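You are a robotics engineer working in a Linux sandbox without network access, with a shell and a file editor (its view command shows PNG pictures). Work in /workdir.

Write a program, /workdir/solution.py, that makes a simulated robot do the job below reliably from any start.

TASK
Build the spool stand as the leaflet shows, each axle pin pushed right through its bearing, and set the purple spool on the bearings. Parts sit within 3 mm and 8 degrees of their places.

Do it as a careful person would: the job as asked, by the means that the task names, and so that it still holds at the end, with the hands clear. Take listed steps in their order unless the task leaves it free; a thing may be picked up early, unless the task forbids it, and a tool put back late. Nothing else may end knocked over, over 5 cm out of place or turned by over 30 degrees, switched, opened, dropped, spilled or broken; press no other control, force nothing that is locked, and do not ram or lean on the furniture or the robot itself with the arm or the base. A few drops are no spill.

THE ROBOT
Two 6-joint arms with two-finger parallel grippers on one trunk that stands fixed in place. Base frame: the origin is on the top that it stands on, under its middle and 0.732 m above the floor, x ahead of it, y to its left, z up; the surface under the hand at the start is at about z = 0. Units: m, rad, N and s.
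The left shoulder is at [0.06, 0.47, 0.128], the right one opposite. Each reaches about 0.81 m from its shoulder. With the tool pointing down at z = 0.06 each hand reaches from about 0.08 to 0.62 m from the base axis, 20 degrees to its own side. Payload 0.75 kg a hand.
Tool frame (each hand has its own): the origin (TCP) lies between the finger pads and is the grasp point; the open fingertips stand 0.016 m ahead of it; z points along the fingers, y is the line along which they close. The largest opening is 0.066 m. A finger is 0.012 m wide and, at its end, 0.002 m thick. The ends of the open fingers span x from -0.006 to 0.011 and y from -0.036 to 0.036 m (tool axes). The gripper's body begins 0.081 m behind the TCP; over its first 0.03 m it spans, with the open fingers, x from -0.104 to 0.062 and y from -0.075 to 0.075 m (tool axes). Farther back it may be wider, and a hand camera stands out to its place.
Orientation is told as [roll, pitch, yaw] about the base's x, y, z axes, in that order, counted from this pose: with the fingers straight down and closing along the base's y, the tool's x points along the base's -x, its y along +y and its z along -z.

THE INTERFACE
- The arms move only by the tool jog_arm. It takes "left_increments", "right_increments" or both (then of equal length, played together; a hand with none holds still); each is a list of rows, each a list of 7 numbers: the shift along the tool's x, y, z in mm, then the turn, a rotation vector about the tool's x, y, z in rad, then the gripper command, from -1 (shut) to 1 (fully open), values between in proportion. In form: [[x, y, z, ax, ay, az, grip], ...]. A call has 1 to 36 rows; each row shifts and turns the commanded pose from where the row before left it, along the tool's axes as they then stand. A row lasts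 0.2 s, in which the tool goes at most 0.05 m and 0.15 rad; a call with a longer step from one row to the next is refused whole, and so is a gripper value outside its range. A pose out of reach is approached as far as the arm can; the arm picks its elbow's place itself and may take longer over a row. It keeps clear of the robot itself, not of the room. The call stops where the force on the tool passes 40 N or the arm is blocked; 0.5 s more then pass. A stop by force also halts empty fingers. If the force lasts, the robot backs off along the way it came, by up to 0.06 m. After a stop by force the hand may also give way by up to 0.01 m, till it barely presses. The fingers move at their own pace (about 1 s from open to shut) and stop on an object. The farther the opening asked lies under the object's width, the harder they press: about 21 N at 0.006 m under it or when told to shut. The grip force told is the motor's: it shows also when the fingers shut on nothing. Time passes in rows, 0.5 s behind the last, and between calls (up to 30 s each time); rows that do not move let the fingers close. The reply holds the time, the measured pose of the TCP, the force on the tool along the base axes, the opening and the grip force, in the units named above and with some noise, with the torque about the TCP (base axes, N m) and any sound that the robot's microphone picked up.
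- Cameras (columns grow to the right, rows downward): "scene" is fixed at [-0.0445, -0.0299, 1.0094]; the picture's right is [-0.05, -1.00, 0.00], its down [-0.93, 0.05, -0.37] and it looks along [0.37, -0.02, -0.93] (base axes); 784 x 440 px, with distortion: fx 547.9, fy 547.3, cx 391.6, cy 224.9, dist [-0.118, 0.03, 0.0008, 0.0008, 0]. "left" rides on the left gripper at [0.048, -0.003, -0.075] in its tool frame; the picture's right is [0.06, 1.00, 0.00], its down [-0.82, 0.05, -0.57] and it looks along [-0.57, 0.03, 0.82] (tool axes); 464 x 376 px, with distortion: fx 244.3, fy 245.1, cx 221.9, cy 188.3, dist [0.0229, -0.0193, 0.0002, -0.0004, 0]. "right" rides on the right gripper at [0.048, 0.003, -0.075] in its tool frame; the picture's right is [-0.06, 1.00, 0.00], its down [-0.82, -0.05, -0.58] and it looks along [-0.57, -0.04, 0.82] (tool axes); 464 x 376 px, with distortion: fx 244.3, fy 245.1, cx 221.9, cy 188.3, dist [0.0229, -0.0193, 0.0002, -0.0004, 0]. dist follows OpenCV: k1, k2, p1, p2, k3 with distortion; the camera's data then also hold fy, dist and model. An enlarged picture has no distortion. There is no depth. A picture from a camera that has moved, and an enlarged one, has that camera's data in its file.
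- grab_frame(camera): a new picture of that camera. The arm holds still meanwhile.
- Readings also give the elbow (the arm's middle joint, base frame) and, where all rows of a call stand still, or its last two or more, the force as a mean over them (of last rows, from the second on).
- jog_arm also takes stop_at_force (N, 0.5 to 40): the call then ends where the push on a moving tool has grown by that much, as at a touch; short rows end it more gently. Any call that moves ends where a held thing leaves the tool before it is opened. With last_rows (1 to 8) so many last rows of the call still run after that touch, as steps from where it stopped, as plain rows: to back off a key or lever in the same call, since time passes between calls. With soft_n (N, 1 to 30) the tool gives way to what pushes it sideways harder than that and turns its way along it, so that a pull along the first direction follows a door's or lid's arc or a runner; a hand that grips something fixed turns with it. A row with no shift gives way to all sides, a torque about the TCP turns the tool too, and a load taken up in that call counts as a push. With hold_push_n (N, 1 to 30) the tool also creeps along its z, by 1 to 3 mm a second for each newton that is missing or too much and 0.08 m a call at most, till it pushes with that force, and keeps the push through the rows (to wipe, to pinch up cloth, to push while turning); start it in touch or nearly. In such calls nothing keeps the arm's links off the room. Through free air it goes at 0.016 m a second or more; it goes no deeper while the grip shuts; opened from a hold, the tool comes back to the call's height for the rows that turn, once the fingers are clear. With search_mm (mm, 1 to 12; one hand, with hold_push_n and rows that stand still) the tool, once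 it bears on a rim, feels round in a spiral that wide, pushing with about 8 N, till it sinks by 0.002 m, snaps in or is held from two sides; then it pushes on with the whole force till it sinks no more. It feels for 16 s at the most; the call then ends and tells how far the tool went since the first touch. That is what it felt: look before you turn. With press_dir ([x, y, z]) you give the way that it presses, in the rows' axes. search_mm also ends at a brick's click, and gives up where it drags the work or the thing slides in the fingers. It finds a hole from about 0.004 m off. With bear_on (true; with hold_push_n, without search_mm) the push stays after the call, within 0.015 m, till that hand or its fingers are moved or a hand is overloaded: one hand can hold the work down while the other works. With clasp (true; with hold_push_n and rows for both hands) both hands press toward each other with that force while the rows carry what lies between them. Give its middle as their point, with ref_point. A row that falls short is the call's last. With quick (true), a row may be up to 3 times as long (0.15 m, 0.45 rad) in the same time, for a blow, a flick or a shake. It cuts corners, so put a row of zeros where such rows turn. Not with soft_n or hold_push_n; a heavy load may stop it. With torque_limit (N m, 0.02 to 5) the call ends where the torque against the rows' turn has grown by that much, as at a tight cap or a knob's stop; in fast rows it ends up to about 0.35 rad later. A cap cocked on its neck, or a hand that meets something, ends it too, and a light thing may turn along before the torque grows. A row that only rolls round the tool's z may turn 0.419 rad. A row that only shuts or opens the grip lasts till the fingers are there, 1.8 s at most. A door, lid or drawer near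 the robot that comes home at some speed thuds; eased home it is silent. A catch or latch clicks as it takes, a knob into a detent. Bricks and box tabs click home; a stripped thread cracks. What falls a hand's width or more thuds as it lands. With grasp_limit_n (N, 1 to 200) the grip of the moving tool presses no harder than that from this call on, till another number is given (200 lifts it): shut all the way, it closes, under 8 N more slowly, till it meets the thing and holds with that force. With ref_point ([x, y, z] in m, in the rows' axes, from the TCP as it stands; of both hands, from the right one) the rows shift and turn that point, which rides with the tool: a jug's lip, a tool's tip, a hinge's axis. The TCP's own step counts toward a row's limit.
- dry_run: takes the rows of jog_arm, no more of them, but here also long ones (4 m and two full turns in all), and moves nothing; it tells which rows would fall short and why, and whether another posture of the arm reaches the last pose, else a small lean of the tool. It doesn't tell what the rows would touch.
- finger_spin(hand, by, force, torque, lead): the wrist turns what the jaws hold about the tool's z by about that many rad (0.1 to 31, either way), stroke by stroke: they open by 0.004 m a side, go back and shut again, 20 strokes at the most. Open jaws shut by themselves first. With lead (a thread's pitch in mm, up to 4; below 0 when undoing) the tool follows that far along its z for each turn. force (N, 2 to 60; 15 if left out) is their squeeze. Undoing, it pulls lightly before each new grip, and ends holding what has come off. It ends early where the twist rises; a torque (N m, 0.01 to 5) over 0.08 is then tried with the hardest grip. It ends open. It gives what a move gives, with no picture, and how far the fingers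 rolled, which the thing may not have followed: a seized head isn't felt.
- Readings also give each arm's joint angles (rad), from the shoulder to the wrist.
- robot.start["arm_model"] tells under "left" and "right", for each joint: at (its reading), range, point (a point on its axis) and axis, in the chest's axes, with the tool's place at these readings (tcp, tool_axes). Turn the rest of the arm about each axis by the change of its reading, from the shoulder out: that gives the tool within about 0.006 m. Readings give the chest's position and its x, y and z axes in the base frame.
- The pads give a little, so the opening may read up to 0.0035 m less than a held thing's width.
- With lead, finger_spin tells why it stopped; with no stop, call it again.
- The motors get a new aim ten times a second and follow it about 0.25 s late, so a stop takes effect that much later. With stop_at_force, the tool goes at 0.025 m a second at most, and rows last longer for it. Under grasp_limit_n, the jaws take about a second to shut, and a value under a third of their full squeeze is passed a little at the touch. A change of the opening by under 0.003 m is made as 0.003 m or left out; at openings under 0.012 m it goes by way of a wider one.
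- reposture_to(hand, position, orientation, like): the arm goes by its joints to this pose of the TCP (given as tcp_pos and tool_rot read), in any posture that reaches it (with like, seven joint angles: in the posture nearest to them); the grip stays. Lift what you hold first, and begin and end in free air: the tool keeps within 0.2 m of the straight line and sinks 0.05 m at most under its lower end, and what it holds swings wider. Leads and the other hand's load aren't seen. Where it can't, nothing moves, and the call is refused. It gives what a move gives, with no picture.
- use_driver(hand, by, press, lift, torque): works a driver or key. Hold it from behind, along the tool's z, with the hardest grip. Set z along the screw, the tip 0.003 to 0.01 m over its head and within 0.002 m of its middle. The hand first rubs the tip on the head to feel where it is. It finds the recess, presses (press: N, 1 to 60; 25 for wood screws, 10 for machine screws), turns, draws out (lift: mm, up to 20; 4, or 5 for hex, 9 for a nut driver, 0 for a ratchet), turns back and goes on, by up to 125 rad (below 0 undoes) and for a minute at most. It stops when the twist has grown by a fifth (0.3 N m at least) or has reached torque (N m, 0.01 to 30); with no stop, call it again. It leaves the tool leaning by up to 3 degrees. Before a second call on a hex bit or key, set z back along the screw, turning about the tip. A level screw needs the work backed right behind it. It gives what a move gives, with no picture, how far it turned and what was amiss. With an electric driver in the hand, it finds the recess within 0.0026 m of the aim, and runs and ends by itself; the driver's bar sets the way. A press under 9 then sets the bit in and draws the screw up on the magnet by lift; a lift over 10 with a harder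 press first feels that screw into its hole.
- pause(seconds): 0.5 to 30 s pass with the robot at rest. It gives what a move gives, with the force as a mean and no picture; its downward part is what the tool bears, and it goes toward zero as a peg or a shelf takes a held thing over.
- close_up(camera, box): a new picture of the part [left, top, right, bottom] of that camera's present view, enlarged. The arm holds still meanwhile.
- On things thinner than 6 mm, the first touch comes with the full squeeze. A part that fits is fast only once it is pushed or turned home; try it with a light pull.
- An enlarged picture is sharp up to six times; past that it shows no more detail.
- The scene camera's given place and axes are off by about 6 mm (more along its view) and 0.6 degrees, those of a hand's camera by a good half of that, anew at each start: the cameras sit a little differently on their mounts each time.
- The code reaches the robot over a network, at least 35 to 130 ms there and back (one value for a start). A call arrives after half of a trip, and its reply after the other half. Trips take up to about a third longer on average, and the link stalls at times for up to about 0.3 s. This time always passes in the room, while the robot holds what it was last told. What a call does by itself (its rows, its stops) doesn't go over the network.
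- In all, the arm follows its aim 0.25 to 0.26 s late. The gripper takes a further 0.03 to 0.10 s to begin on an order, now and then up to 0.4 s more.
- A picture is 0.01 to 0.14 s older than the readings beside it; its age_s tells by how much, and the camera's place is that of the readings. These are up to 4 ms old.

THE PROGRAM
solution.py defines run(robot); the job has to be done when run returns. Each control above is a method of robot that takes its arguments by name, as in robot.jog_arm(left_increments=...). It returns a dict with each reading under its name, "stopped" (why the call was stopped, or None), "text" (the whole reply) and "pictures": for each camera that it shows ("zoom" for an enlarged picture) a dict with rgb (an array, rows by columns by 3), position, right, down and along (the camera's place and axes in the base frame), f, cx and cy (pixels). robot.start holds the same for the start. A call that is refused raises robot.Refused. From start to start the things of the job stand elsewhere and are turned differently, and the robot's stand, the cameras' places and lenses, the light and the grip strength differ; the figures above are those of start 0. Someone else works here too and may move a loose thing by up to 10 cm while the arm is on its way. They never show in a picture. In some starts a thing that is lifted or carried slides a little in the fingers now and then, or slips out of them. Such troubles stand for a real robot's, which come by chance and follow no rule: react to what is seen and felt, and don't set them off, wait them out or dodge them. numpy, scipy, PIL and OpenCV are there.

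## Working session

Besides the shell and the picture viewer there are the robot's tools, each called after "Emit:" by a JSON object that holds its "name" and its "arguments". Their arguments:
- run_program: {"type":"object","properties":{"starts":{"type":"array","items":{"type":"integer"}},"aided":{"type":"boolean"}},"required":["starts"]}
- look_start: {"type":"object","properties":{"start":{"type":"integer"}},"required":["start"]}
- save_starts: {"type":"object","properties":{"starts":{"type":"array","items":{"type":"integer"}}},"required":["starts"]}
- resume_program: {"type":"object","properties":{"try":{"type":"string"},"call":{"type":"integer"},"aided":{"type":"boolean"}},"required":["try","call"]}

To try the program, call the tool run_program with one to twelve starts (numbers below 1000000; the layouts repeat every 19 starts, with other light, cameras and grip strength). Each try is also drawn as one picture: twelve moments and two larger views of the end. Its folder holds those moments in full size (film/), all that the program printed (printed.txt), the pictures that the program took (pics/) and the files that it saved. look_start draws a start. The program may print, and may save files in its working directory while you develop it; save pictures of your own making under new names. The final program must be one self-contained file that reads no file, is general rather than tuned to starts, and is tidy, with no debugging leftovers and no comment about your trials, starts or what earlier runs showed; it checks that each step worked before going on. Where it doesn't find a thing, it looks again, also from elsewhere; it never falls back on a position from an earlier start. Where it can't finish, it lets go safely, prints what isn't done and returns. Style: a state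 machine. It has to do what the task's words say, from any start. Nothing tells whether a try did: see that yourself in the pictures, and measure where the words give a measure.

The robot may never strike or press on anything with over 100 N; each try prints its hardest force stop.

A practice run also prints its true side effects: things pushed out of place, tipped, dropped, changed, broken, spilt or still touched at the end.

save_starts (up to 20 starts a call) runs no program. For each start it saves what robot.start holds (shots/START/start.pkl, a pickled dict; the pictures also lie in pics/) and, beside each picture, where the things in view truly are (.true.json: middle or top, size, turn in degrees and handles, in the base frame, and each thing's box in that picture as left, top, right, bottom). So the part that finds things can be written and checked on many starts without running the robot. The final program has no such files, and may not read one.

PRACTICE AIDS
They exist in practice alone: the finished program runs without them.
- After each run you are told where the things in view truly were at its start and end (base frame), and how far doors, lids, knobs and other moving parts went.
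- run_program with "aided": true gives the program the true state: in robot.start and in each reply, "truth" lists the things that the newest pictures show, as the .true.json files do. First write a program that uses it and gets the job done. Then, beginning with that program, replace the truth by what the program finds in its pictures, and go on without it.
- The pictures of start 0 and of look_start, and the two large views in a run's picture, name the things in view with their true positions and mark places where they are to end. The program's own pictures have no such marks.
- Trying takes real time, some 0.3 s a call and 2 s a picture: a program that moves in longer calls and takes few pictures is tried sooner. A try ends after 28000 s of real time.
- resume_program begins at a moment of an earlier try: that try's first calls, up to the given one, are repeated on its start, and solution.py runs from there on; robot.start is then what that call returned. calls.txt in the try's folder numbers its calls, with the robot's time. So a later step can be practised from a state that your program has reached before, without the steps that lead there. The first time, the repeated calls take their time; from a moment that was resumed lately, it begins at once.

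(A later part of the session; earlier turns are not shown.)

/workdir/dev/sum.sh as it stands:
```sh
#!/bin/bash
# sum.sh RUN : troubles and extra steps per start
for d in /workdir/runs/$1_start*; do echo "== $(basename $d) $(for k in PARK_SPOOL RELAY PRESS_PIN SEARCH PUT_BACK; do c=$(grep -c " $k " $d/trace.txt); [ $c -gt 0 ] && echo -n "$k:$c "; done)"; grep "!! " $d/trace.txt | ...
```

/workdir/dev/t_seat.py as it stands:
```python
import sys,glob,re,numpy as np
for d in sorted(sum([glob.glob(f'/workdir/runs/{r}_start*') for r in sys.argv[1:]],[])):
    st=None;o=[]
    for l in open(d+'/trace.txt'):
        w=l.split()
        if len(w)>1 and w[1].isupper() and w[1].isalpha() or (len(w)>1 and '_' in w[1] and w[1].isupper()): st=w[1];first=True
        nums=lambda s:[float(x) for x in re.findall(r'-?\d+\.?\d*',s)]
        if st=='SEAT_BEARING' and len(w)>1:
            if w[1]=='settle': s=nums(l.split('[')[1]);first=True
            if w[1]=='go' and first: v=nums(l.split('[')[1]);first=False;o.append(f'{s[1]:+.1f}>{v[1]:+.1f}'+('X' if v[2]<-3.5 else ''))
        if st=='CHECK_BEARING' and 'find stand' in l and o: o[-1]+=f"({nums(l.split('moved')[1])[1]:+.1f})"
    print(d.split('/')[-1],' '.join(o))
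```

Emit:
{"name": "run_program", "arguments": {"starts": [19,103,31,32,33,34,35,36,37,38,39,110]}}

```text
start 19: the program ran to its end; ended at 614 s after 376 calls; force stops 0; side effects: none; picture: runs/030_start19/film.png
truly, at the start (base frame, m): ball bearing middle [0.384, 0.315, 0.02], turned 0.0 degrees; axle pin middle [0.271, 0.315, 0.017], turned -90.0 degrees; ball bearing middle [0.384, 0.267, 0.02], turned 0.0 degrees; axle pin middle [0.271, 0.263, 0.017], turned -90.0 degrees; ball bearing middle [0.384, 0.219, 0.02], turned 0.0 degrees; axle pin middle [0.271, 0.211, 0.017], turned -90.0 degrees; ball bearing middle [0.384, 0.171, 0.02], turned 0.0 degrees; axle pin middle [0.271, 0.159, 0.017], turned -90.0 degrees; small filament spool middle [0.372, -0.214, 0.079], turned 7.0 degrees; stand base middle [0.315, 0.025, 0.022], turned -90.0 degrees; stand kit board middle [0.325, 0.025, 0.009], turned -90.0 degrees; spool stand leaflet middle [0.591, -0.045, 0.133], turned -90.0 degrees
truly, at the end (base frame, m): ball bearing middle [0.283, 0.046, 0.026], turned 0.0 degrees; axle pin middle [0.284, 0.053, 0.026], turned -180.0 degrees; ball bearing middle [0.357, 0.046, 0.026], turned 0.0 degrees; axle pin middle [0.356, 0.053, 0.026], turned -180.0 degrees; axle pin middle [0.284, -0.007, 0.026], turned 0.0 degrees; ball bearing middle [0.356, -0.001, 0.026], turned 2.0 degrees; axle pin middle [0.356, -0.008, 0.026], turned 2.0 degrees; small filament spool middle [0.32, 0.022, 0.098], turned -90.0 degrees
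The stand is built and the spool is on it.
calls 376

start 103: the program ran to its end; ended at 664 s after 397 calls; force stops 0; side effects: none; picture: runs/030_start103/film.png
truly, at the start (base frame, m): ball bearing middle [0.283, 0.265, 0.02], turned 0.0 degrees; axle pin middle [0.171, 0.265, 0.017], turned -90.0 degrees; ball bearing middle [0.283, 0.217, 0.02], turned 0.0 degrees; axle pin middle [0.171, 0.213, 0.017], turned -90.0 degrees; ball bearing middle [0.283, 0.169, 0.02], turned 0.0 degrees; axle pin middle [0.171, 0.161, 0.017], turned -90.0 degrees; ball bearing middle [0.284, 0.121, 0.02], turned 0.0 degrees; axle pin middle [0.171, 0.109, 0.017], turned -90.0 degrees; small filament spool middle [0.23, -0.191, 0.079], turned 61.0 degrees; stand base middle [0.215, -0.025, 0.022], turned -90.0 degrees; stand kit board middle [0.225, -0.025, 0.009], turned -90.0 degrees; spool stand leaflet middle [0.491, 0.017, 0.133], turned -89.0 degrees
truly, at the end (base frame, m): ball bearing middle [0.253, -0.002, 0.026], turned 0.0 degrees; axle pin middle [0.181, 0.005, 0.026], turned 179.0 degrees; ball bearing middle [0.18, -0.002, 0.026], turned -1.0 degrees; axle pin middle [0.253, 0.004, 0.026], turned 179.0 degrees; ball bearing middle [0.18, -0.048, 0.026], turned 0.0 degrees; axle pin middle [0.18, -0.055, 0.026], turned -1.0 degrees; small filament spool middle [0.216, -0.026, 0.098], turned 89.0 degrees
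The stand is built and the spool is on it.
calls 397

start 31: the program ran to its end; ended at 563 s after 348 calls; force stops 0; side effects: none; picture: runs/030_start31/film.png
truly, at the start (base frame, m): ball bearing middle [0.283, 0.265, 0.02], turned 0.0 degrees; axle pin middle [0.171, 0.265, 0.017], turned -90.0 degrees; ball bearing middle [0.283, 0.217, 0.02], turned 0.0 degrees; axle pin middle [0.171, 0.213, 0.017], turned -90.0 degrees; ball bearing middle [0.283, 0.169, 0.02], turned 0.0 degrees; axle pin middle [0.171, 0.161, 0.017], turned -90.0 degrees; ball bearing middle [0.284, 0.121, 0.02], turned 0.0 degrees; axle pin middle [0.171, 0.109, 0.017], turned -90.0 degrees; small filament spool middle [0.194, -0.322, 0.079], turned -170.0 degrees; spool stand leaflet middle [0.498, -0.042, 0.133], turned -89.0 degrees; stand base middle [0.215, -0.025, 0.022], turned -90.0 degrees; stand kit board middle [0.225, -0.025, 0.009], turned -90.0 degrees
truly, at the end (base frame, m): ball bearing middle [0.252, 0.002, 0.026], turned 1.0 degrees; axle pin middle [0.179, 0.007, 0.026], turned -179.0 degrees; ball bearing middle [0.18, -0.046, 0.026], turned 2.0 degrees; axle pin middle [0.251, 0.009, 0.026], turned -179.0 degrees; axle pin middle [0.18, -0.053, 0.026], turned 1.0 degrees; ball bearing middle [0.179, 0.001, 0.026], turned 3.0 degrees; axle pin middle [0.252, -0.051, 0.026], turned 1.0 degrees; small filament spool middle [0.216, -0.023, 0.098], turned -89.0 degrees
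The stand is built and the spool is on it.
calls 348

start 32: the program ran to its end; ended at 677 s after 386 calls; force stops 0; side effects: none; picture: runs/030_start32/film.png
truly, at the start (base frame, m): ball bearing middle [0.434, 0.265, 0.02], turned 0.0 degrees; axle pin middle [0.321, 0.265, 0.017], turned -90.0 degrees; ball bearing middle [0.434, 0.217, 0.02], turned 0.0 degrees; axle pin middle [0.321, 0.213, 0.017], turned -90.0 degrees; ball bearing middle [0.434, 0.169, 0.02], turned 0.0 degrees; axle pin middle [0.321, 0.161, 0.017], turned -90.0 degrees; ball bearing middle [0.434, 0.121, 0.02], turned 0.0 degrees; axle pin middle [0.321, 0.109, 0.017], turned -90.0 degrees; small filament spool middle [0.408, -0.193, 0.079], turned -153.0 degrees; stand base middle [0.365, -0.025, 0.022], turned -90.0 degrees; stand kit board middle [0.375, -0.025, 0.009], turned -90.0 degrees; spool stand leaflet middle [0.647, 0.028, 0.133], turned -91.0 degrees
truly, at the end (base frame, m): ball bearing middle [0.335, -0.043, 0.026], turned -179.0 degrees; axle pin middle [0.407, 0.013, 0.026], turned -179.0 degrees; axle pin middle [0.334, 0.011, 0.026], turned -179.0 degrees; ball bearing middle [0.334, 0.004, 0.026], turned 1.0 degrees; axle pin middle [0.335, -0.05, 0.026], turned 1.0 degrees; ball bearing middle [0.407, 0.006, 0.026], turned 2.0 degrees; axle pin middle [0.408, -0.048, 0.026], turned 1.0 degrees; small filament spool middle [0.371, -0.019, 0.098], turned 91.0 degrees
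The stand is built and the spool is on it.
calls 386

start 33: the program ran to its end; ended at 641 s after 407 calls; force stops 0; side effects: none; picture: runs/030_start33/film.png
truly, at the start (base frame, m): ball bearing middle [0.384, 0.315, 0.02], turned 0.0 degrees; axle pin middle [0.271, 0.315, 0.017], turned -90.0 degrees; ball bearing middle [0.384, 0.267, 0.02], turned 0.0 degrees; axle pin middle [0.271, 0.263, 0.017], turned -90.0 degrees; ball bearing middle [0.384, 0.219, 0.02], turned 0.0 degrees; axle pin middle [0.271, 0.211, 0.017], turned -90.0 degrees; ball bearing middle [0.384, 0.171, 0.02], turned 0.0 degrees; axle pin middle [0.271, 0.159, 0.017], turned -90.0 degrees; small filament spool middle [0.315, -0.224, 0.079], turned -14.0 degrees; stand base middle [0.315, 0.025, 0.022], turned -90.0 degrees; stand kit board middle [0.325, 0.025, 0.009], turned -90.0 degrees; spool stand leaflet middle [0.592, -0.011, 0.133], turned -89.0 degrees
truly, at the end (base frame, m): ball bearing middle [0.351, -0.002, 0.026], turned -1.0 degrees; axle pin middle [0.28, 0.055, 0.026], turned 178.0 degrees; ball bearing middle [0.28, 0.047, 0.026], turned 1.0 degrees; axle pin middle [0.353, 0.052, 0.026], turned 178.0 degrees; ball bearing middle [0.353, 0.045, 0.026], turned -2.0 degrees; axle pin middle [0.278, -0.006, 0.026], turned -1.0 degrees; axle pin middle [0.351, -0.009, 0.026], turned -2.0 degrees; small filament spool middle [0.316, 0.022, 0.098], turned 88.0 degrees
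The stand is built and the spool is on it.
calls 407

start 34: the program ran to its end; ended at 711 s after 455 calls; force stops 0; side effects: none; picture: runs/030_start34/film.png
truly, at the start (base frame, m): ball bearing middle [0.333, 0.265, 0.02], turned 0.0 degrees; axle pin middle [0.221, 0.265, 0.017], turned -90.0 degrees; ball bearing middle [0.333, 0.217, 0.02], turned 0.0 degrees; axle pin middle [0.221, 0.213, 0.017], turned -90.0 degrees; ball bearing middle [0.333, 0.169, 0.02], turned 0.0 degrees; axle pin middle [0.221, 0.161, 0.017], turned -90.0 degrees; ball bearing middle [0.334, 0.121, 0.02], turned 0.0 degrees; axle pin middle [0.221, 0.109, 0.017], turned -90.0 degrees; small filament spool middle [0.266, -0.231, 0.079], turned -21.0 degrees; stand base middle [0.265, -0.025, 0.022], turned -90.0 degrees; spool stand leaflet middle [0.54, -0.043, 0.133], turned -91.0 degrees; stand kit board middle [0.275, -0.025, 0.009], turned -90.0 degrees
truly, at the end (base frame, m): ball bearing middle [0.307, -0.005, 0.026], turned -176.0 degrees; axle pin middle [0.234, 0.002, 0.026], turned -180.0 degrees; ball bearing middle [0.234, -0.005, 0.026], turned 0.0 degrees; axle pin middle [0.306, 0.002, 0.026], turned 180.0 degrees; ball bearing middle [0.234, -0.052, 0.026], turned 0.0 degrees; axle pin middle [0.234, -0.059, 0.026], turned 0.0 degrees; small filament spool middle [0.27, -0.029, 0.098], turned -90.0 degrees
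The stand is built and the spool is on it.
calls 455

start 35: the program ran to its end; ended at 785 s after 501 calls; force stops 0; side effects: none; picture: runs/030_start35/film.png
truly, at the start (base frame, m): ball bearing middle [0.434, 0.315, 0.02], turned 0.0 degrees; axle pin middle [0.321, 0.315, 0.017], turned -90.0 degrees; ball bearing middle [0.434, 0.267, 0.02], turned 0.0 degrees; axle pin middle [0.321, 0.263, 0.017], turned -90.0 degrees; ball bearing middle [0.434, 0.219, 0.02], turned 0.0 degrees; axle pin middle [0.321, 0.211, 0.017], turned -90.0 degrees; ball bearing middle [0.434, 0.171, 0.02], turned 0.0 degrees; axle pin middle [0.321, 0.159, 0.017], turned -90.0 degrees; small filament spool middle [0.378, -0.242, 0.079], turned -161.0 degrees; stand base middle [0.365, 0.025, 0.022], turned -90.0 degrees; stand kit board middle [0.375, 0.025, 0.009], turned -90.0 degrees; spool stand leaflet middle [0.635, 0.041, 0.133], turned -90.0 degrees
truly, at the end (base frame, m): ball bearing middle [0.407, 0.049, 0.026], turned 1.0 degrees; axle pin middle [0.334, 0.055, 0.026], turned -179.0 degrees; axle pin middle [0.406, 0.056, 0.026], turned -179.0 degrees; axle pin middle [0.335, -0.006, 0.026], turned 1.0 degrees; ball bearing middle [0.334, 0.048, 0.026], turned 1.0 degrees; axle pin middle [0.407, -0.005, 0.026], turned 2.0 degrees; small filament spool middle [0.371, 0.023, 0.098], turned -89.0 degrees
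Trouble in grasp: the left hand stopped: stopped in row 5 (left hand): the held thing left the tool; the commanded pose is now the measured one
Trouble in set_spool: the spool is not to be seen over the stand
Trouble in set_spool: the spool is not to be seen over the stand
The stand is built and the spool is on it.
calls 501

start 36: the program ran to its end; ended at 698 s after 400 calls; force stops 0; side effects: none; picture: runs/030_start36/film.png
truly, at the start (base frame, m): ball bearing middle [0.284, 0.315, 0.02], turned 0.0 degrees; axle pin middle [0.171, 0.315, 0.017], turned -90.0 degrees; ball bearing middle [0.284, 0.267, 0.02], turned 0.0 degrees; axle pin middle [0.171, 0.263, 0.017], turned -90.0 degrees; ball bearing middle [0.284, 0.219, 0.02], turned 0.0 degrees; axle pin middle [0.171, 0.211, 0.017], turned -90.0 degrees; ball bearing middle [0.284, 0.171, 0.02], turned 0.0 degrees; axle pin middle [0.171, 0.159, 0.017], turned -90.0 degrees; small filament spool middle [0.27, -0.14, 0.079], turned -14.0 degrees; spool stand leaflet middle [0.488, 0.023, 0.133], turned -89.0 degrees
truly, at the end (base frame, m): ball bearing middle [0.181, -0.002, 0.026], turned 1.0 degrees; axle pin middle [0.181, 0.051, 0.026], turned -179.0 degrees; axle pin middle [0.253, 0.053, 0.026], turned -179.0 degrees; ball bearing middle [0.181, 0.045, 0.026], turned -4.0 degrees; axle pin middle [0.182, -0.009, 0.026], turned 1.0 degrees; ball bearing middle [0.254, 0.046, 0.026], turned 2.0 degrees; axle pin middle [0.255, -0.008, 0.026], turned 1.0 degrees; small filament spool middle [0.218, 0.021, 0.098], turned -89.0 degrees
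The stand is built and the spool is on it.
calls 400

start 37: the program ran to its end; ended at 650 s after 397 calls; force stops 0; side effects: none; picture: runs/030_start37/film.png
truly, at the start (base frame, m): ball bearing middle [0.284, 0.315, 0.02], turned 0.0 degrees; axle pin middle [0.171, 0.315, 0.017], turned -90.0 degrees; ball bearing middle [0.284, 0.267, 0.02], turned 0.0 degrees; axle pin middle [0.171, 0.263, 0.017], turned -90.0 degrees; ball bearing middle [0.284, 0.219, 0.02], turned 0.0 degrees; axle pin middle [0.171, 0.211, 0.017], turned -90.0 degrees; ball bearing middle [0.284, 0.171, 0.02], turned 0.0 degrees; axle pin middle [0.171, 0.159, 0.017], turned -90.0 degrees; small filament spool middle [0.32, -0.239, 0.079], turned -83.0 degrees; stand base middle [0.215, 0.025, 0.022], turned -90.0 degrees; stand kit board middle [0.225, 0.025, 0.009], turned -90.0 degrees; spool stand leaflet middle [0.494, 0.023, 0.133], turned -91.0 degrees
truly, at the end (base frame, m): axle pin middle [0.181, 0.053, 0.026], turned -179.0 degrees; ball bearing middle [0.181, 0.046, 0.026], turned 2.0 degrees; axle pin middle [0.254, 0.055, 0.026], turned -179.0 degrees; ball bearing middle [0.254, 0.048, 0.026], turned 1.0 degrees; axle pin middle [0.182, -0.007, 0.026], turned 1.0 degrees; ball bearing middle [0.182, 0.0, 0.026], turned 3.0 degrees; axle pin middle [0.255, -0.006, 0.026], turned 1.0 degrees; small filament spool middle [0.218, 0.023, 0.098], turned -89.0 degrees
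The stand is built and the spool is on it.
calls 397

start 38: the program ran to its end; ended at 316 s after 184 calls; force stops 0; side effects: none; picture: runs/030_start38/film.png
truly, at the start (base frame, m): ball bearing middle [0.383, 0.315, 0.02], turned 0.0 degrees; axle pin middle [0.271, 0.315, 0.017], turned -90.0 degrees; ball bearing middle [0.383, 0.267, 0.02], turned 0.0 degrees; axle pin middle [0.271, 0.263, 0.017], turned -90.0 degrees; ball bearing middle [0.383, 0.219, 0.02], turned 0.0 degrees; axle pin middle [0.271, 0.211, 0.017], turned -90.0 degrees; ball bearing middle [0.383, 0.171, 0.02], turned 0.0 degrees; axle pin middle [0.271, 0.159, 0.017], turned -90.0 degrees; small filament spool middle [0.372, -0.214, 0.079], turned 7.0 degrees; stand base middle [0.315, 0.025, 0.022], turned -90.0 degrees; stand kit board middle [0.325, 0.025, 0.009], turned -90.0 degrees; spool stand leaflet middle [0.591, -0.045, 0.133], turned -90.0 degrees
truly, at the end (base frame, m): ball bearing middle [0.383, 0.315, 0.02], turned 0.0 degrees; axle pin middle [0.271, 0.315, 0.017], turned -90.0 degrees; ball bearing middle [0.383, 0.267, 0.02], turned 0.0 degrees; axle pin middle [0.271, 0.263, 0.017], turned -90.0 degrees; ball bearing middle [0.279, -0.006, 0.026], turned -1.0 degrees; axle pin middle [0.271, 0.211, 0.017], turned -90.0 degrees; ball bearing middle [0.352, -0.007, 0.026], turned 0.0 degrees; axle pin middle [0.271, 0.159, 0.017], turned -90.0 degrees; small filament spool middle [0.368, -0.218, 0.079], turned 7.0 degrees
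Trouble in park_spool: the chocks for the spool are not to be seen
Trouble in park_spool: the chocks for the spool are not to be seen
Trouble in park_spool: the chocks for the spool are not to be seen
Trouble in park_spool: the chocks for the spool are not to be seen
Trouble in park_spool: the chocks for the spool are not to be seen
Trouble in park_spool: the chocks for the spool are not to be seen
Trouble in park_spool: the chocks for the spool are not to be seen
Not done: 2 bearing(s), 4 pin(s), 1 spool not in place.
calls 184

start 39: the program ran to its end; ended at 598 s after 383 calls; force stops 0; side effects: none; picture: runs/030_start39/film.png
truly, at the start (base frame, m): ball bearing middle [0.284, 0.315, 0.02], turned 0.0 degrees; axle pin middle [0.171, 0.315, 0.017], turned -90.0 degrees; ball bearing middle [0.284, 0.267, 0.02], turned 0.0 degrees; axle pin middle [0.171, 0.263, 0.017], turned -90.0 degrees; ball bearing middle [0.284, 0.219, 0.02], turned 0.0 degrees; axle pin middle [0.171, 0.211, 0.017], turned -90.0 degrees; ball bearing middle [0.284, 0.171, 0.02], turned 0.0 degrees; axle pin middle [0.171, 0.159, 0.017], turned -90.0 degrees; small filament spool middle [0.272, -0.284, 0.079], turned -26.0 degrees; stand base middle [0.215, 0.025, 0.022], turned -90.0 degrees; stand kit board middle [0.225, 0.025, 0.009], turned -90.0 degrees; spool stand leaflet middle [0.49, -0.013, 0.133], turned -89.0 degrees
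truly, at the end (base frame, m): ball bearing middle [0.181, 0.046, 0.026], turned 0.0 degrees; axle pin middle [0.254, 0.054, 0.026], turned -180.0 degrees; ball bearing middle [0.254, 0.047, 0.026], turned -1.0 degrees; axle pin middle [0.181, 0.053, 0.026], turned -180.0 degrees; ball bearing middle [0.181, 0.0, 0.026], turned 1.0 degrees; axle pin middle [0.181, -0.007, 0.026], turned 0.0 degrees; axle pin middle [0.254, -0.007, 0.026], turned 0.0 degrees; small filament spool middle [0.218, 0.023, 0.098], turned -90.0 degrees
Trouble in insert_pin: the stand is not to be seen where it was
The stand is built and the spool is on it.
calls 383

start 110: the program ran to its end; ended at 640 s after 381 calls; force stops 0; side effects: none; picture: runs/030_start110/film.png
truly, at the start (base frame, m): ball bearing middle [0.334, 0.265, 0.02], turned 0.0 degrees; axle pin middle [0.221, 0.265, 0.017], turned -90.0 degrees; ball bearing middle [0.334, 0.217, 0.02], turned 0.0 degrees; axle pin middle [0.221, 0.213, 0.017], turned -90.0 degrees; ball bearing middle [0.334, 0.169, 0.02], turned 0.0 degrees; axle pin middle [0.221, 0.161, 0.017], turned -90.0 degrees; ball bearing middle [0.334, 0.121, 0.02], turned 0.0 degrees; axle pin middle [0.221, 0.109, 0.017], turned -90.0 degrees; small filament spool middle [0.265, -0.232, 0.079], turned -21.0 degrees; stand base middle [0.265, -0.025, 0.022], turned -90.0 degrees; stand kit board middle [0.275, -0.025, 0.009], turned -90.0 degrees; spool stand leaflet middle [0.54, -0.043, 0.133], turned -91.0 degrees
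truly, at the end (base frame, m): ball bearing middle [0.233, -0.002, 0.026], turned 180.0 degrees; axle pin middle [0.233, 0.004, 0.026], turned 180.0 degrees; ball bearing middle [0.306, -0.003, 0.026], turned 0.0 degrees; axle pin middle [0.306, 0.004, 0.026], turned 180.0 degrees; ball bearing middle [0.233, -0.049, 0.026], turned 179.0 degrees; axle pin middle [0.233, -0.056, 0.026], turned 0.0 degrees; small filament spool middle [0.269, -0.026, 0.098], turned -90.0 degrees
The stand is built and the spool is on it.
calls 381
```

```bash
cd /workdir; r=$(ls runs | tail -1 | cut -c1-3); dev/sum.sh $r; python3 dev/t_seat.py $r
```

```text
== 030_start103 PARK_SPOOL:1 RELAY:2 SEARCH:4 
== 030_start110 PARK_SPOOL:1 RELAY:2 SEARCH:2 
== 030_start19 PARK_SPOOL:1 RELAY:2 SEARCH:2 
== 030_start31 RELAY:1 SEARCH:4 
== 030_start32 PARK_SPOOL:1 RELAY:2 SEARCH:4 
== 030_start33 RELAY:2 SEARCH:3 
== 030_start34 PARK_SPOOL:1 RELAY:2 PRESS_PIN:1 SEARCH:5 
== 030_start35 RELAY:2 SEARCH:4 PUT_BACK:1 
56   !! Trouble('the left hand stopped: stopped in row 5 (left hand): the held thing left the tool; the commanded pose is now the measured one')
442   !! Trouble('the spool is not to be seen over the stand')
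456   !! Trouble('the spool is not to be seen over the stand')
== 030_start36 PARK_SPOOL:1 RELAY:2 SEARCH:4 
== 030_start37 RELAY:2 SEARCH:3 
== 030_start38 PARK_SPOOL:7 SEARCH:1 PUT_BACK:4 
82   !! Trouble('the chocks for the spool are not to be seen')
87   !! Trouble('the chocks for the spool are not to be seen')
114   !! Trouble('the chocks for the spool are not to be seen')
119   !! Trouble('the chocks for the spool are not to be seen')
146   !! Trouble('the chocks for the spool are not to be seen')
151   !! Trouble('the chocks for the spool are not to be seen')
179   !! Trouble('the chocks for the spool are not to be seen')
== 030_start39 RELAY:2 SEARCH:3 
335   !! Trouble('the stand is not to be seen where it was')
030_start103 -0.4>+1.0(+0.1) +0.2>-0.5(+0.4) -0.0>+0.6(-0.4) -0.5>+0.0(+0.3)
030_start110 +0.2>-0.2(+0.4) +0.3>+1.1X +0.1>+0.6(-0.3) -0.0>+0.3(-0.1) -0.3>-0.3(+0.1)
030_start19 -0.1>+0.9(-0.2) +0.2>+0.5(-0.4) +0.1>+0.3(-0.0) +0.3>-1.1(+0.7)
030_start31 +0.1>-0.5(+0.2) -0.4>-0.4(+1.0) +0.2>-0.6(+0.4) -0.2>-0.7(+0.4)
030_start32 -0.4>-0.5(+0.6) -0.0>-0.7(+1.3) -0.1>-0.2(+0.5) +0.1>-0.3(+1.2)
030_start33 +0.3>-0.4(+0.4) -0.3>+2.1X -0.3>-1.0(+0.9) -0.2>+0.5(-0.4) +0.4>-0.6(+0.5)
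030_start34 +0.6>+0.3(-0.7) -0.4>+0.4(-0.2) -0.3>+0.0(+0.1) -0.4>+2.0X +0.1>-1.6(+0.9)
030_start35 -0.0>-0.4(-0.1) +0.3>+0.2(+0.2) +0.1>+0.1(+0.0) +0.4>+0.1(+0.0)
030_start36 -0.2>+1.3(-0.1) +0.5>+2.2X -0.1>+0.4(+0.1) +0.3>-0.5(+0.8) +0.1>+0.3(-0.1)
030_start37 -0.9>+0.1(+0.2) -0.1>+3.2X +0.3>+0.9(-0.6) -0.2>-0.4(+0.4) -0.2>+0.2(+0.1)
030_start38 -0.4>-0.6(-3.4) -0.1>-0.9(-4.4)
030_start39 +0.2>-1.0(+0.8) -0.5>+1.1(-1.0) -0.3>+0.9(-0.3) -0.4>+0.0(+0.0)
```

```bash
cd /workdir; ls; ls dev dev/src; wc -l dev/src/*; cat dev/tr.sh; cat dev/sum.sh; cat dev/ck.py; cat dev/ed.py
```

```text
__pycache__
dev
pics
runs
shots
solution.py
start0
dev:
an_cal.py
an_cal2.py
an_db.py
an_k.py
basefit.py
calls.py
ck.py
core.py
dbg.py
ed.py
fit0.py
fitfing.py
kin.py
layouts.py
ld.py
lib0.py
mk.sh
mont.py
ov.py
p_com.py
p_fing.py
p_k.py
p_t1.py
p_t2.py
p_t3.py
p_t4.py
pc.py
pins.sh
reach.py
rec.py
res.sh
rolls.py
shapefit.py
src
src_018
src_023
src_026
src_old
sum.sh
t_fing.py
t_free.py
t_plan.py
t_plan2.py
t_push.py
t_scene.py
t_seat.py
t_spool.py
tr.sh
viz.py

dev/src:
a_geom.py
b_vision.py
b_wshapes.py
c_arm.py
d_hand.py
e_room.py
f_job.py
   109 dev/src/a_geom.py
   359 dev/src/b_vision.py
   221 dev/src/b_wshapes.py
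   228 dev/src/c_arm.py
    99 dev/src/d_hand.py
   109 dev/src/e_room.py
   865 dev/src/f_job.py
  1990 total
#!/bin/bash
# tr.sh run_dir [from_call] [to_call]: compact trace
awk -v a=${2:-0} -v b=${3:-99999} '$1+0>=a && $1+0<=b' /workdir/runs/$1*/trace.txt | grep -v "find spool 0.9[0-9]* [0-9][0-9] \|find stand [01].[0-9]* [0-9][0-9] \|spot stand \[\]\|spot spool \[\]\|spot bearing \[\]\|spot pin \[\]\| CHOOSE\| ASSIGN" | sed 's/  */ /g; s/\[ /[/g; s/\. /  /g;s/  */ /g' | cut -c1-170
#!/bin/bash
# sum.sh RUN : troubles and extra steps per start
for d in /workdir/runs/$1_start*; do echo "== $(basename $d) $(for k in PARK_SPOOL RELAY PRESS_PIN SEARCH PUT_BACK; do c=$(grep -c " $k " $d/trace.txt); [ $c -gt 0 ] && echo -n "$k:$c "; done)"; grep "!! " $d/trace.txt | cut -c1-150; done
# offline restore of a checkpoint: from ck import *; g,job=ck('015_start9',308)
import sys;sys.path.insert(0,'/workdir/dev')
from ld import *
import io
def ck(run,call):
    g=source();name,b=pickle.load(open(f'/workdir/runs/{run}/ck.pkl','rb'))[call];job=g['Job'].__new__(g['Job'])
    class U(pickle.Unpickler):
        def persistent_load(s,p): return {'robot':lambda:None,'none':lambda:None,'method':lambda:getattr(job,p[1]),'refused':lambda:Exception,'g':lambda:g[p[1]]}[p[0]]()
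    job.__dict__.update(U(io.BytesIO(b)).load())
    return g,job
_ck=ck
def ck(run,call):
    g,job=_ck(run,call)
    for h in job.hands:
        if not hasattr(h,'shunned'): h.shunned=[]
    if not hasattr(job.room,'columns'): job.room.columns=g['Room']([h.shoulder for h in job.hands]).columns
    return g,job
_ck2=ck
def ck(run,call):
    g,job=_ck2(run,call)
    for t in job.room.things()+[h.thing for h in job.hands if h.thing]:
        if not hasattr(t,'glimpsed'): t.glimpsed=t.place
    return g,job
V='/workdir/dev/src/b_vision.py';S='/workdir/dev/src/b_wshapes.py';J='/workdir/dev/src/f_job.py';R='/workdir/dev/src/e_room.py';A='/workdir/dev/src/c_arm.py';H='/workdir/dev/src/d_hand.py';G='/workdir/dev/src/a_geom.py';D='/workdir/dev/dbg.py'
def sub(f,a,b,n=1):
    s=open(f).read();assert s.count(a)>=1,(f,a);assert n==0 or s.count(a)==n,(a,s.count(a));open(f,'w').write(s.replace(a,b))
def method(f,name,new,indent=4):
    """replace a whole def (to the next def/class at same or lower indent)"""
    import re
    s=open(f).read();pad=' '*indent
    m=re.search(r'^%sdef %s\(.*?(?=^\n+(?: {0,%d})(?:def |class |@|# ----|[A-Z_]+ = )|\Z)'%(pad,name,indent),s,re.S|re.M);assert m,name
    open(f,'w').write(s[:m.start()]+new.strip('\n')+'\n'+s[m.end():])
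```

```bash
cd /workdir; sed -n 1,390p dev/src/f_job.py
```

```text
# ---------------------------------------------------------------- ways to look at things and to hold them

PIN_GRIPS = [shift(0, y, z) @ posture(-90, lean) for lean, y, z in ((20, -9.5, -3), (0, -9.5, -3), (-15, -11, -1.5))]
PIN_START = SHAFT_LENGTH + 3
PIN_TRIES = ((0, 0), (0, 1.2), (0, -1.2), (-1, 0), (1, 0))
BEARING_TRIES = (0, 0, 0.9, -0.9, 0)
PIN_HOVER = shift(0, -PIN_START - 9, 2)
LEANS = (0, -10, 10, -20, 20, -30, 30, -40, 40)
STAND_REACHES = [10, 7, 5, 3, 3, 2, 1.2, 1.0]
SPOOL_REACHES = [8, 5, 3, 2.5, 2, 1.5, 1, 1]
LOWEST_WAY = 55
PERCHES = (0, 8, 20)
EASES = (1, 0.6, 0.3, 0.01)
SPOOL_SLACK = (4, 3.8, 3.3)


def sights(point, facings, leans, distances, ahead=0):
    """Fingertip poses from which the hand's camera sees a point that lies so far along the fingers and so far ahead."""
    return [shift(*point) @ posture(facing, lean) @ shift(ahead, 0, -distance)
            for distance in distances for lean in leans for facing in facings]


def close_sights(thing, aside=0):
    """Poses for a close look at a thing; with aside, from that many degrees farther round it and from farther off."""
    facing, leans, distance, ahead = {PIN: (-90, (20, 0, -20), 30, 0), BEARING: (90, (-10, 0, -25), 32, 20),
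                                      SPOOL: (0, (20, 0, -20, -35), 100, 10)}[thing.shape]
    if thing.upended:
        leans = (0, 10, -20)
    facing += np.degrees(heading(thing.place)) + aside
    return [pose for sides in ((0, 180), (45, 225, 135, 315), (90, 270)) for pose in
            sights(thing.at, np.add(facing, sides), leans, np.add(distance + 30 * bool(aside), (0, 40)), ahead)]


def grips(thing):
    """Fingertip poses to take a thing by, the best first. What is upended is taken aslant, so that it can be turned over."""
    place = thing.place
    if thing.shape is PIN and thing.upended:
        poses = [place @ turn(y=rad(roll)) @ shift(0, -8, -2) @ posture(-90, -52) for roll in range(0, 360, 45)]
    elif thing.shape is PIN:
        poses = [place @ shift(0, -HEAD_LENGTH / 2, -2) @ posture(facing, lean) for lean in LEANS[:7] for facing in (-90, 90)]
    elif thing.upended:
        under = place @ turn(x=-np.copysign(np.pi / 2, place[2, 1])) @ shift(z=-1.6)
        poses = [under @ posture(facing, lean) @ shift(x=np.clip(lean / 5, -4.5, 4.5))
                 for lean in (-48, 0, -10, 10) for facing in range(0, 360, 15)]
        poses = [pose for pose in poses if abs(pose[2, 1]) < 0.25]
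    else:
        above = 38 if thing.shape is SPOOL else 3
        poses = [place @ posture(facing, lean) @ shift(z=-above) for lean in LEANS for facing in (0, 180)]
    return [pose for pose in poses if pose[2, 2] < -0.6]


def pinches(hole, gap):
    """Fingertip poses with one finger behind the head of a pin that stands out by a gap, and one behind the rail."""
    middle = hole @ shift(y=RAIL_HALF - (HEAD_LENGTH + gap) / 2)
    return [middle @ posture(facing, lean) @ shift(z=-3.2) for lean in LEANS[:7] for facing in (0, 180)]


def holds(pocket):
    """Fingertip poses, in the stand's frame, that press on the plate across from a pocket; those in line with its pin first."""
    end, side = np.sign(pocket.seat[:2, 3])
    return [shift(x * end, -39 * side, PLATE_TOP + 1.5) @ turn(x=side * rad(away), y=-end * rad(along)) @ posture(-side * 90 + facing)
            for x in (AXLE_X, 20, 0) for facing in (0, 30, -30, 60, -60, 90, -90) for away in (15, 25, 35) for along in (0, 15)]


def settings(place, held):
    """Fingertip poses that bring a round thing to a place, however it is turned about its axis; upright hands first."""
    poses = [place @ turn(z=flip) @ turn(y=rad(angle)) @ inv(held) for angle in range(0, 360, 5) for flip in (0, np.pi)]
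    return sorted((pose for pose in poses if pose[2, 2] < -0.6), key=lambda pose: pose[2, 2])


def layings(shape, held):
    """Fingertip poses that lay a pin on its side, or a bearing on its face, at the origin."""
    if shape is BEARING:
        return settings(BEARING.rests[-1], held)[::4]
    return [pose for rest in PIN.rests[:12:2] for pose in settings(rest, held)[:2]]


def over_walls(pose, width):
    """A pose in the stand's frame, raised or lowered till the fingertips are just clear of the rails."""
    lowest = apply(pose, np.vstack([finger(width, side, 1) for side in (1, -1)]))[:, 2].min()
    return shift(z=RAIL_TOP + 2.3 - lowest) @ pose


# ---------------------------------------------------------------- moving and looking

class Crew:
    """Both hands and the scene camera at work in the room, one hand at a time."""

    def __init__(self, robot):
        self.hands = [Hand(robot, name) for name in ("left", "right")]
        self.scene, self.scene_error = Camera(robot, "scene"), np.eye(4)
        self.room = Room([hand.shoulder for hand in self.hands])
        self.margin, self.overview, self.helper = 30, None, None

    def nearest_first(self, point):
        return sorted(self.hands, key=lambda hand: norm(hand.shoulder - point))

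    def other(self, hand):
        return self.hands[1 - self.hands.index(hand)]

    def ease(self, hand, pose, skip=(), width=OPEN):
        """How well a hand can take a pose: 1 with room and reach to spare, little where it was once stopped, 0 not at all."""
        points = hand_points(width)
        placed = apply(pose, points)
        room = min(self.room.clearance(placed, list(skip) + [hand.thing]), placed[points[:, 2] < -80, 2].min() - BOARD_Z)
        q = hand.solve(pose, 0.1) if room > self.margin / 4 else None
        above = None if q is None else hand.body.inverse(raised(pose, LOWEST_WAY + 12), q)
        if not hand.chain.allows(above, 0.05) or self.elbow_room(hand, [q, above]) < 20:
            return 0.0
        if any(np.all(np.abs(gap(pose, other)) < [25, 25, 45, 0.15, 0.15, 0.3]) for other in hand.shunned):
            return EASES[-1]
        return min(ramp(room / self.margin, 0.2, 1), ramp(q[2], 0.45, 0.9), ramp(q[4], 0.05, 0.4), ramp(abs(q[5]), 3.3, 2.8))

    def elbow_room(self, hand, path):
        return self.room.from_wall([hand.elbow(q) for q in path]) - ARM_RADIUS

    def pick(self, hand, poses, skip=(), width=OPEN):
        """The first pose that the hand takes with ease, else the one that it takes best; or None."""
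        best, most = None, 0.0
        for pose in poses:
            ease = self.ease(hand, pose, skip, width)
            if ease == 1:
                return pose
            if ease > most:
                best, most = pose, ease
        return best

    def need(self, hand, poses, skip=(), width=OPEN):
        pose = self.pick(hand, poses, skip, width)
        if pose is None:
            raise Trouble(f"the {hand.name} hand has no room or reach for its next step")
        return pose

    def route(self, hand, q, target, width):
        """Up, across and down to a pose, as low as gives things a wide berth, if need be with some joints first; or None."""
        points = hand_points(width)
        load = np.vstack(hand.thing.shape.placed(hand.held)) if hand.thing else points

        def clear(pose):
            own, carried = apply(pose, points), apply(pose, load)
            return (min(own[:, 2].min() - PARTS_TOP, carried[:, 2].min() - FIXTURE_TOP) > self.margin
                    and self.room.clearance(np.vstack([own, carried]), [hand.thing], berth) > least)

        tight = min(self.margin / 5, self.room.clearance(apply(raised(hand.tip(q), 320), points)) - 1)
        rooms = ((self.margin, 15), (self.margin, 0), (tight, self.margin - tight))
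        for (least, berth), first in itertools.product(rooms, ([], [0], [1, 2, 3, 4, 5])):
            for height in range(LOWEST_WAY, 320, 12):
                up, over = raised(hand.tip(q), height), raised(target, height)
                if clear(up) and clear(over):
                    rise, above = hand.line(q, up), hand.solve(over, 0.03)
                    if rise is None or above is None:
                        break
                    via = np.where(np.isin(range(6), first), above, rise[-1])
                    across, down = hand.swing(rise[-1], via)[1:] + hand.swing(via, above)[1:], hand.line(above, target)
                    if (down and all(clear(hand.tip(between)) for between in across)
                            and self.elbow_room(hand, rise + across + down) > min(least, self.elbow_room(hand, [q]) - 1)):
                        return rise + across + across[-1:] + down
        return None

    def travel(self, hand, target, opening=None):
        """Takes a hand to a pose, once the other one is out of the way or stationed to help."""
        if not self.helper:
            self.rest(self.other(hand))
        self.move(hand, target, opening)

    def move(self, hand, target, opening):
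        width = max(hand.width, opening or 0)
        path = self.route(hand, hand.q, target, width)
        if path is None:
            back = self.route(hand, hand.q, self.resting_pose(hand), width)
            onward = back and self.route(hand, back[-1], target, width)
            path = onward and back + onward
        if not path:
            hand.shunned.append(target)
            raise Trouble(f"no clear way for the {hand.name} hand")
        hand.follow(path, opening)

    def station(self, hand):
        """A hand stays where it is to help, and the other one keeps clear of it."""
        self.helper, self.room.helper = hand, cKDTree(np.vstack([apply(hand.tip(), hand_points(hand.width))] + hand.load_solids()))

    @staticmethod
    def resting_pose(hand):
        return shift(*hand.shoulder) @ shift(220, 0, 110) @ DOWN

    def rest(self, hand):
        if not hand.synced or norm(gap(hand.tip(), self.resting_pose(hand))[:3]) > 40:
            self.move(hand, self.resting_pose(hand), None if hand.thing else OPEN)

    def scene_look(self):
        return Look(self.scene.picture(), inv(self.scene_error) @ self.scene.first.pose)

    def look_from(self, hand, poses):
        """A look from the best of some poses, or None where none will do."""
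        pose = self.pick(hand, poses)
        if pose is None:
            return None
        self.travel(hand, pose, OPEN)
        return hand.look()

    def overviews(self, aims):
        """Looks and their cameras: by the scene camera, then by the hands' at each of some points from two sides."""
        for hand in self.hands:
            self.rest(hand)
        yield self.scene_look(), self.scene
        for aim, facing in itertools.product(aims, (90, 0)):
            hand = self.nearest_first(aim)[0]
            facings = np.degrees(heading(self.room.board)) + hand.side * (facing + np.array([0, 180, -25, 25]))
            look = self.look_from(hand, sights(aim, facings, (-10, 5, -25), (110, 160, 210), 80))
            if look:
                yield look, hand.camera

    def find_rack(self):
        """The middle of the long dark rack on the board, which is where the bearings are kept."""
        room, points = self.room, apply(self.room.board, grid(BOARD_X - 8, BOARD_Y - 8, 4))
        for hand in self.hands:
            self.rest(hand)
        hidden_by = [solid for thing in room.things() for solid in thing.shape.placed(thing.place)]
        return find_oblong(-self.scene_look().top_view(points, hidden_by), points, RACK_X, RACK_Y)[1]

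    def fit_stand(self, look, expected, hidden_by, sigmas):
        """Fits the stand where it is expected, or else wherever the picture shows it."""
        def places():
            yield expected
            for place in look.spot(STAND, self.room.level):
                yield place @ turn(z=np.pi * (np.cos(heading(place) - heading(expected)) < 0))

        for place in places():
            heads = [apply(place @ pocket.hole, HEAD) for pocket in self.room.pockets if pocket.has_pin]
            fit = look.find(STAND, place, resting(place, *sigmas), STAND_REACHES, 3 * sigmas[0], list(hidden_by) + heads)
            if fit.count > 50 and fit.support > (0.7 if fit.count < 200 else 0.55):
                return fit
        return None

    def see_stand(self, hand, look, hidden_by=()):
        """The stand's place as this hand sees it now."""
        far = max(1, norm(look.camera[:3, 3] - self.room.stand.at) / 150)
        fit = self.fit_stand(look, self.room.stand.place, hidden_by, (8, 2 * far, 0.015 * far, 0.08))
        if fit is None:
            raise Trouble("the stand is not to be seen where it was")
        hand.expect_stand(fit.place, 5, 0.05)
        hand.learn(look, fit)
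        self.room.stand.place = hand.stand
        return fit.place

    def calibrate(self, hand):
        """Looks at the stand from three sides, to learn where the hand and its fingertips truly are."""
        stand, side, sightings = self.room.stand, hand.side, []
        hand.forget_offsets()
        hand.expect_stand(stand.place, 15, 0.02)
        hidden_by = SPOOL.placed(self.room.spool.place) if self.room.spool else []
        for facing, lean, distance in ((90, 22, 130), (0, 0, 90), (90, 22, 60), (40, 10, 120), (-40, 0, 150), (130, 10, 150)):
            look = self.look_from(hand, sights(stand.at, [side * facing], (lean, lean - 15, lean - 30),
                                               np.add(distance, (0, 40, 80, 120, 160)), 10))
            fit = look and self.fit_stand(look, hand.stand, hidden_by, (12, 8, 0.06, 0.1))
            if fit:
                hand.enlarge(look, STAND, fit.place, 5)
                fit = look.find(STAND, fit.place, resting(fit.place, 8, 8, 0.05, 0.1), STAND_REACHES[4:], 0, hidden_by)
                hand.learn(look, fit)
                sightings.append((look, fit))
            if len(sightings) >= 3 and hand.find_fingers([look.view for look, _ in sightings]):
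                hand.forget_offsets()
                hand.expect_stand(stand.place, 15, 0.02)
                for look, fit in sightings:
                    hand.learn(look, fit)
                return
        raise Trouble(f"the {hand.name} hand could not get its bearings from the stand")

    def find_cradle(self, hand):
        """The place between the chocks, where the spool cannot roll; None where they do not show."""
        room, points = self.room, apply(self.room.board, grid(BOARD_X - 8, BOARD_Y - 8, 2) + [0, 0, CHOCK_TOP / 2])
        self.rest(hand)
        hidden_by = STAND.placed(room.stand.place) + (hand.load_solids() or SPOOL.placed(room.spool.place))
        dark = darkness(self.scene_look().top_view(points, hidden_by))
        for back in (0, 80, -60):
            aim = apply(room.board, [0, hand.side * (0.7 * BOARD_Y + back), 0])
            poses = sights(aim, np.array([0, -30, 30, -90]) * hand.side, (25, 10, -5), (170, 200, 240))
            look = None if hand.thing else self.look_from(hand, poses)
            if look:
                newer = darkness(look.top_view(points, hidden_by))
                dark = np.where(np.isnan(newer), dark, newer)
            score, point = find_chocks(dark, points)
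            if score > 0.3 and (look or hand.thing):
                return shift(point[0], point[1], BOARD_Z + SPOOL_RADIUS) @ turn(z=heading(room.board))
        return None

    def free_places(self):
        """Points of the bare board, those that both hands reach best first."""
        points = apply(self.room.board, grid(BOARD_X, BOARD_Y, 4))
        bare = np.pad(darkness(self.overview.top_view(points))[1:-1, 1:-1] < 0.5, 1)
        wide = 4 * cv2.distanceTransform(bare.astype(np.uint8), cv2.DIST_L2, 5) > 26
        points = [point for point in points[::5, ::5][wide[::5, ::5]] if self.room.clearance(point[None]) > 36]
        return sorted(points, key=lambda point: max(norm(point - hand.shoulder) for hand in self.hands))


# ---------------------------------------------------------------- the job

class Job(Crew):
    """The state machine: each state is a method that does one step, checks it and returns the next state."""

    MOST_TROUBLES, MOST_STEPS = 20, 400

    def __init__(self, robot):
        super().__init__(robot)
        self.refusal = robot.Refused
        self.calibrated = self.spool_seated = False
        self.hand = self.thing = self.pocket = self.goal = self.wanted = self.lost = None
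        self.fitter = self.pin_grip = self.hold = self.taken_at = self.spool_goal = None

    def run(self, state):
        troubles = 0
        for _ in range(self.MOST_STEPS):
            try:
                state = state()
            except (Trouble, self.refusal) as trouble:
                print(f"Trouble in {state.__name__}: {trouble}")
                state, troubles = self.recover, troubles + 1
            if state is None or troubles > self.MOST_TROUBLES:
                break
        self.finish()

    def survey(self):
        """With both hands out of the way, finds the board, the stand and the spool."""
        room = self.room
        for hand in self.hands:
            self.rest(hand)
        look = self.scene_look()
        if room.board is None or not self.calibrated:
            clearness, board = find_board(look)
            if clearness < 0.25:
                raise Trouble("the kit board is not to be seen")
            room.board = board
        self.watch(look)
        if not room.stand:
            self.wanted = STAND
            return self.search
        return self.choose if self.calibrated else self.get_bearings

    def watch(self, look):
        """Notes the stand and the spool where a look shows them, unless that is about where they are known or were seen before."""
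        room = self.room
        for shape, known in ((STAND, room.stand), (SPOOL, room.spool)):
            for place in look.spot(shape, room.level, 0.75 if known else 0.45)[:1]:
                seen = Thing(shape, levelled(look.find(shape, place, resting(place, 10, 1, 0.01, 0.2), [10, 7, 5, 4, 3]).place))
                if not known:
                    setattr(room, "stand" if shape is STAND else "spool", seen)
                    continue
                if seen.strays(known.place, 25, 15) and seen.strays(known.glimpsed, 12, 8):
                    known.place = seen.place @ turn(z=np.pi * (np.cos(heading(seen.place) - heading(known.place)) < 0))
                known.glimpsed = seen.place

    def get_bearings(self):
        """Both hands learn where they are; the scene camera's error follows from that."""
        room = self.room
        for hand in self.hands[::-1]:
            self.calibrate(hand)
        for hand, belief in [(hand, (self.other(hand).state, self.other(hand).covariance)) for hand in self.hands]:
            hand.agree(*belief)
        error = shift(*room.stand.at - np.mean([hand.stand[:3, 3] for hand in self.hands], axis=0))
        error[2, 3] = 0
        self.scene_error, room.board = error @ self.scene_error, inv(error) @ room.board
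        for thing in room.things():
            thing.place = inv(error) @ thing.place
        self.calibrated, self.margin = True, 10
        return self.choose

    def search(self):
        """Looks for another thing of the wanted kind: where one was lost or at the rack, then, if none is known, all over."""
        room, shape = self.room, self.wanted
        near, self.lost, known = self.lost.at if self.lost else self.find_rack(), None, len(room.things(shape))
        points = apply(room.board, grid(BOARD_X + 100, BOARD_Y + 100, 25).reshape(-1, 3))
        points = np.array(sorted((point for point in points if room.level(point) is not None), key=lambda point: norm(point - near)))
        all_over = sorted(apply(room.board, grid(0, 280, 140)[0]), key=lambda point: norm(point - near))
        for aims, within in (([near], points[norm(points - near, axis=1) < 130]), (all_over, points)):
            for look, camera in self.overviews(aims):
                close = within if camera is self.scene else within[norm(within - look.camera[:3, 3], axis=1) < 400]
                for part in itertools.chain([look], look.tiles(camera, close) if shape in (PIN, BEARING) else ()):
                    if shape in (STAND, SPOOL):
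                        self.watch(part)
                    else:
                        for place in part.spot(shape, room.level, 0.4, PERCHES[:1] if camera is self.scene else PERCHES):
                            room.note(shape, place)
                    if len(room.things(shape)) > known:
                        return self.choose if self.calibrated else self.get_bearings
            if known:
                return self.choose
        room.mistaken = []
        for pocket in room.pockets:
```

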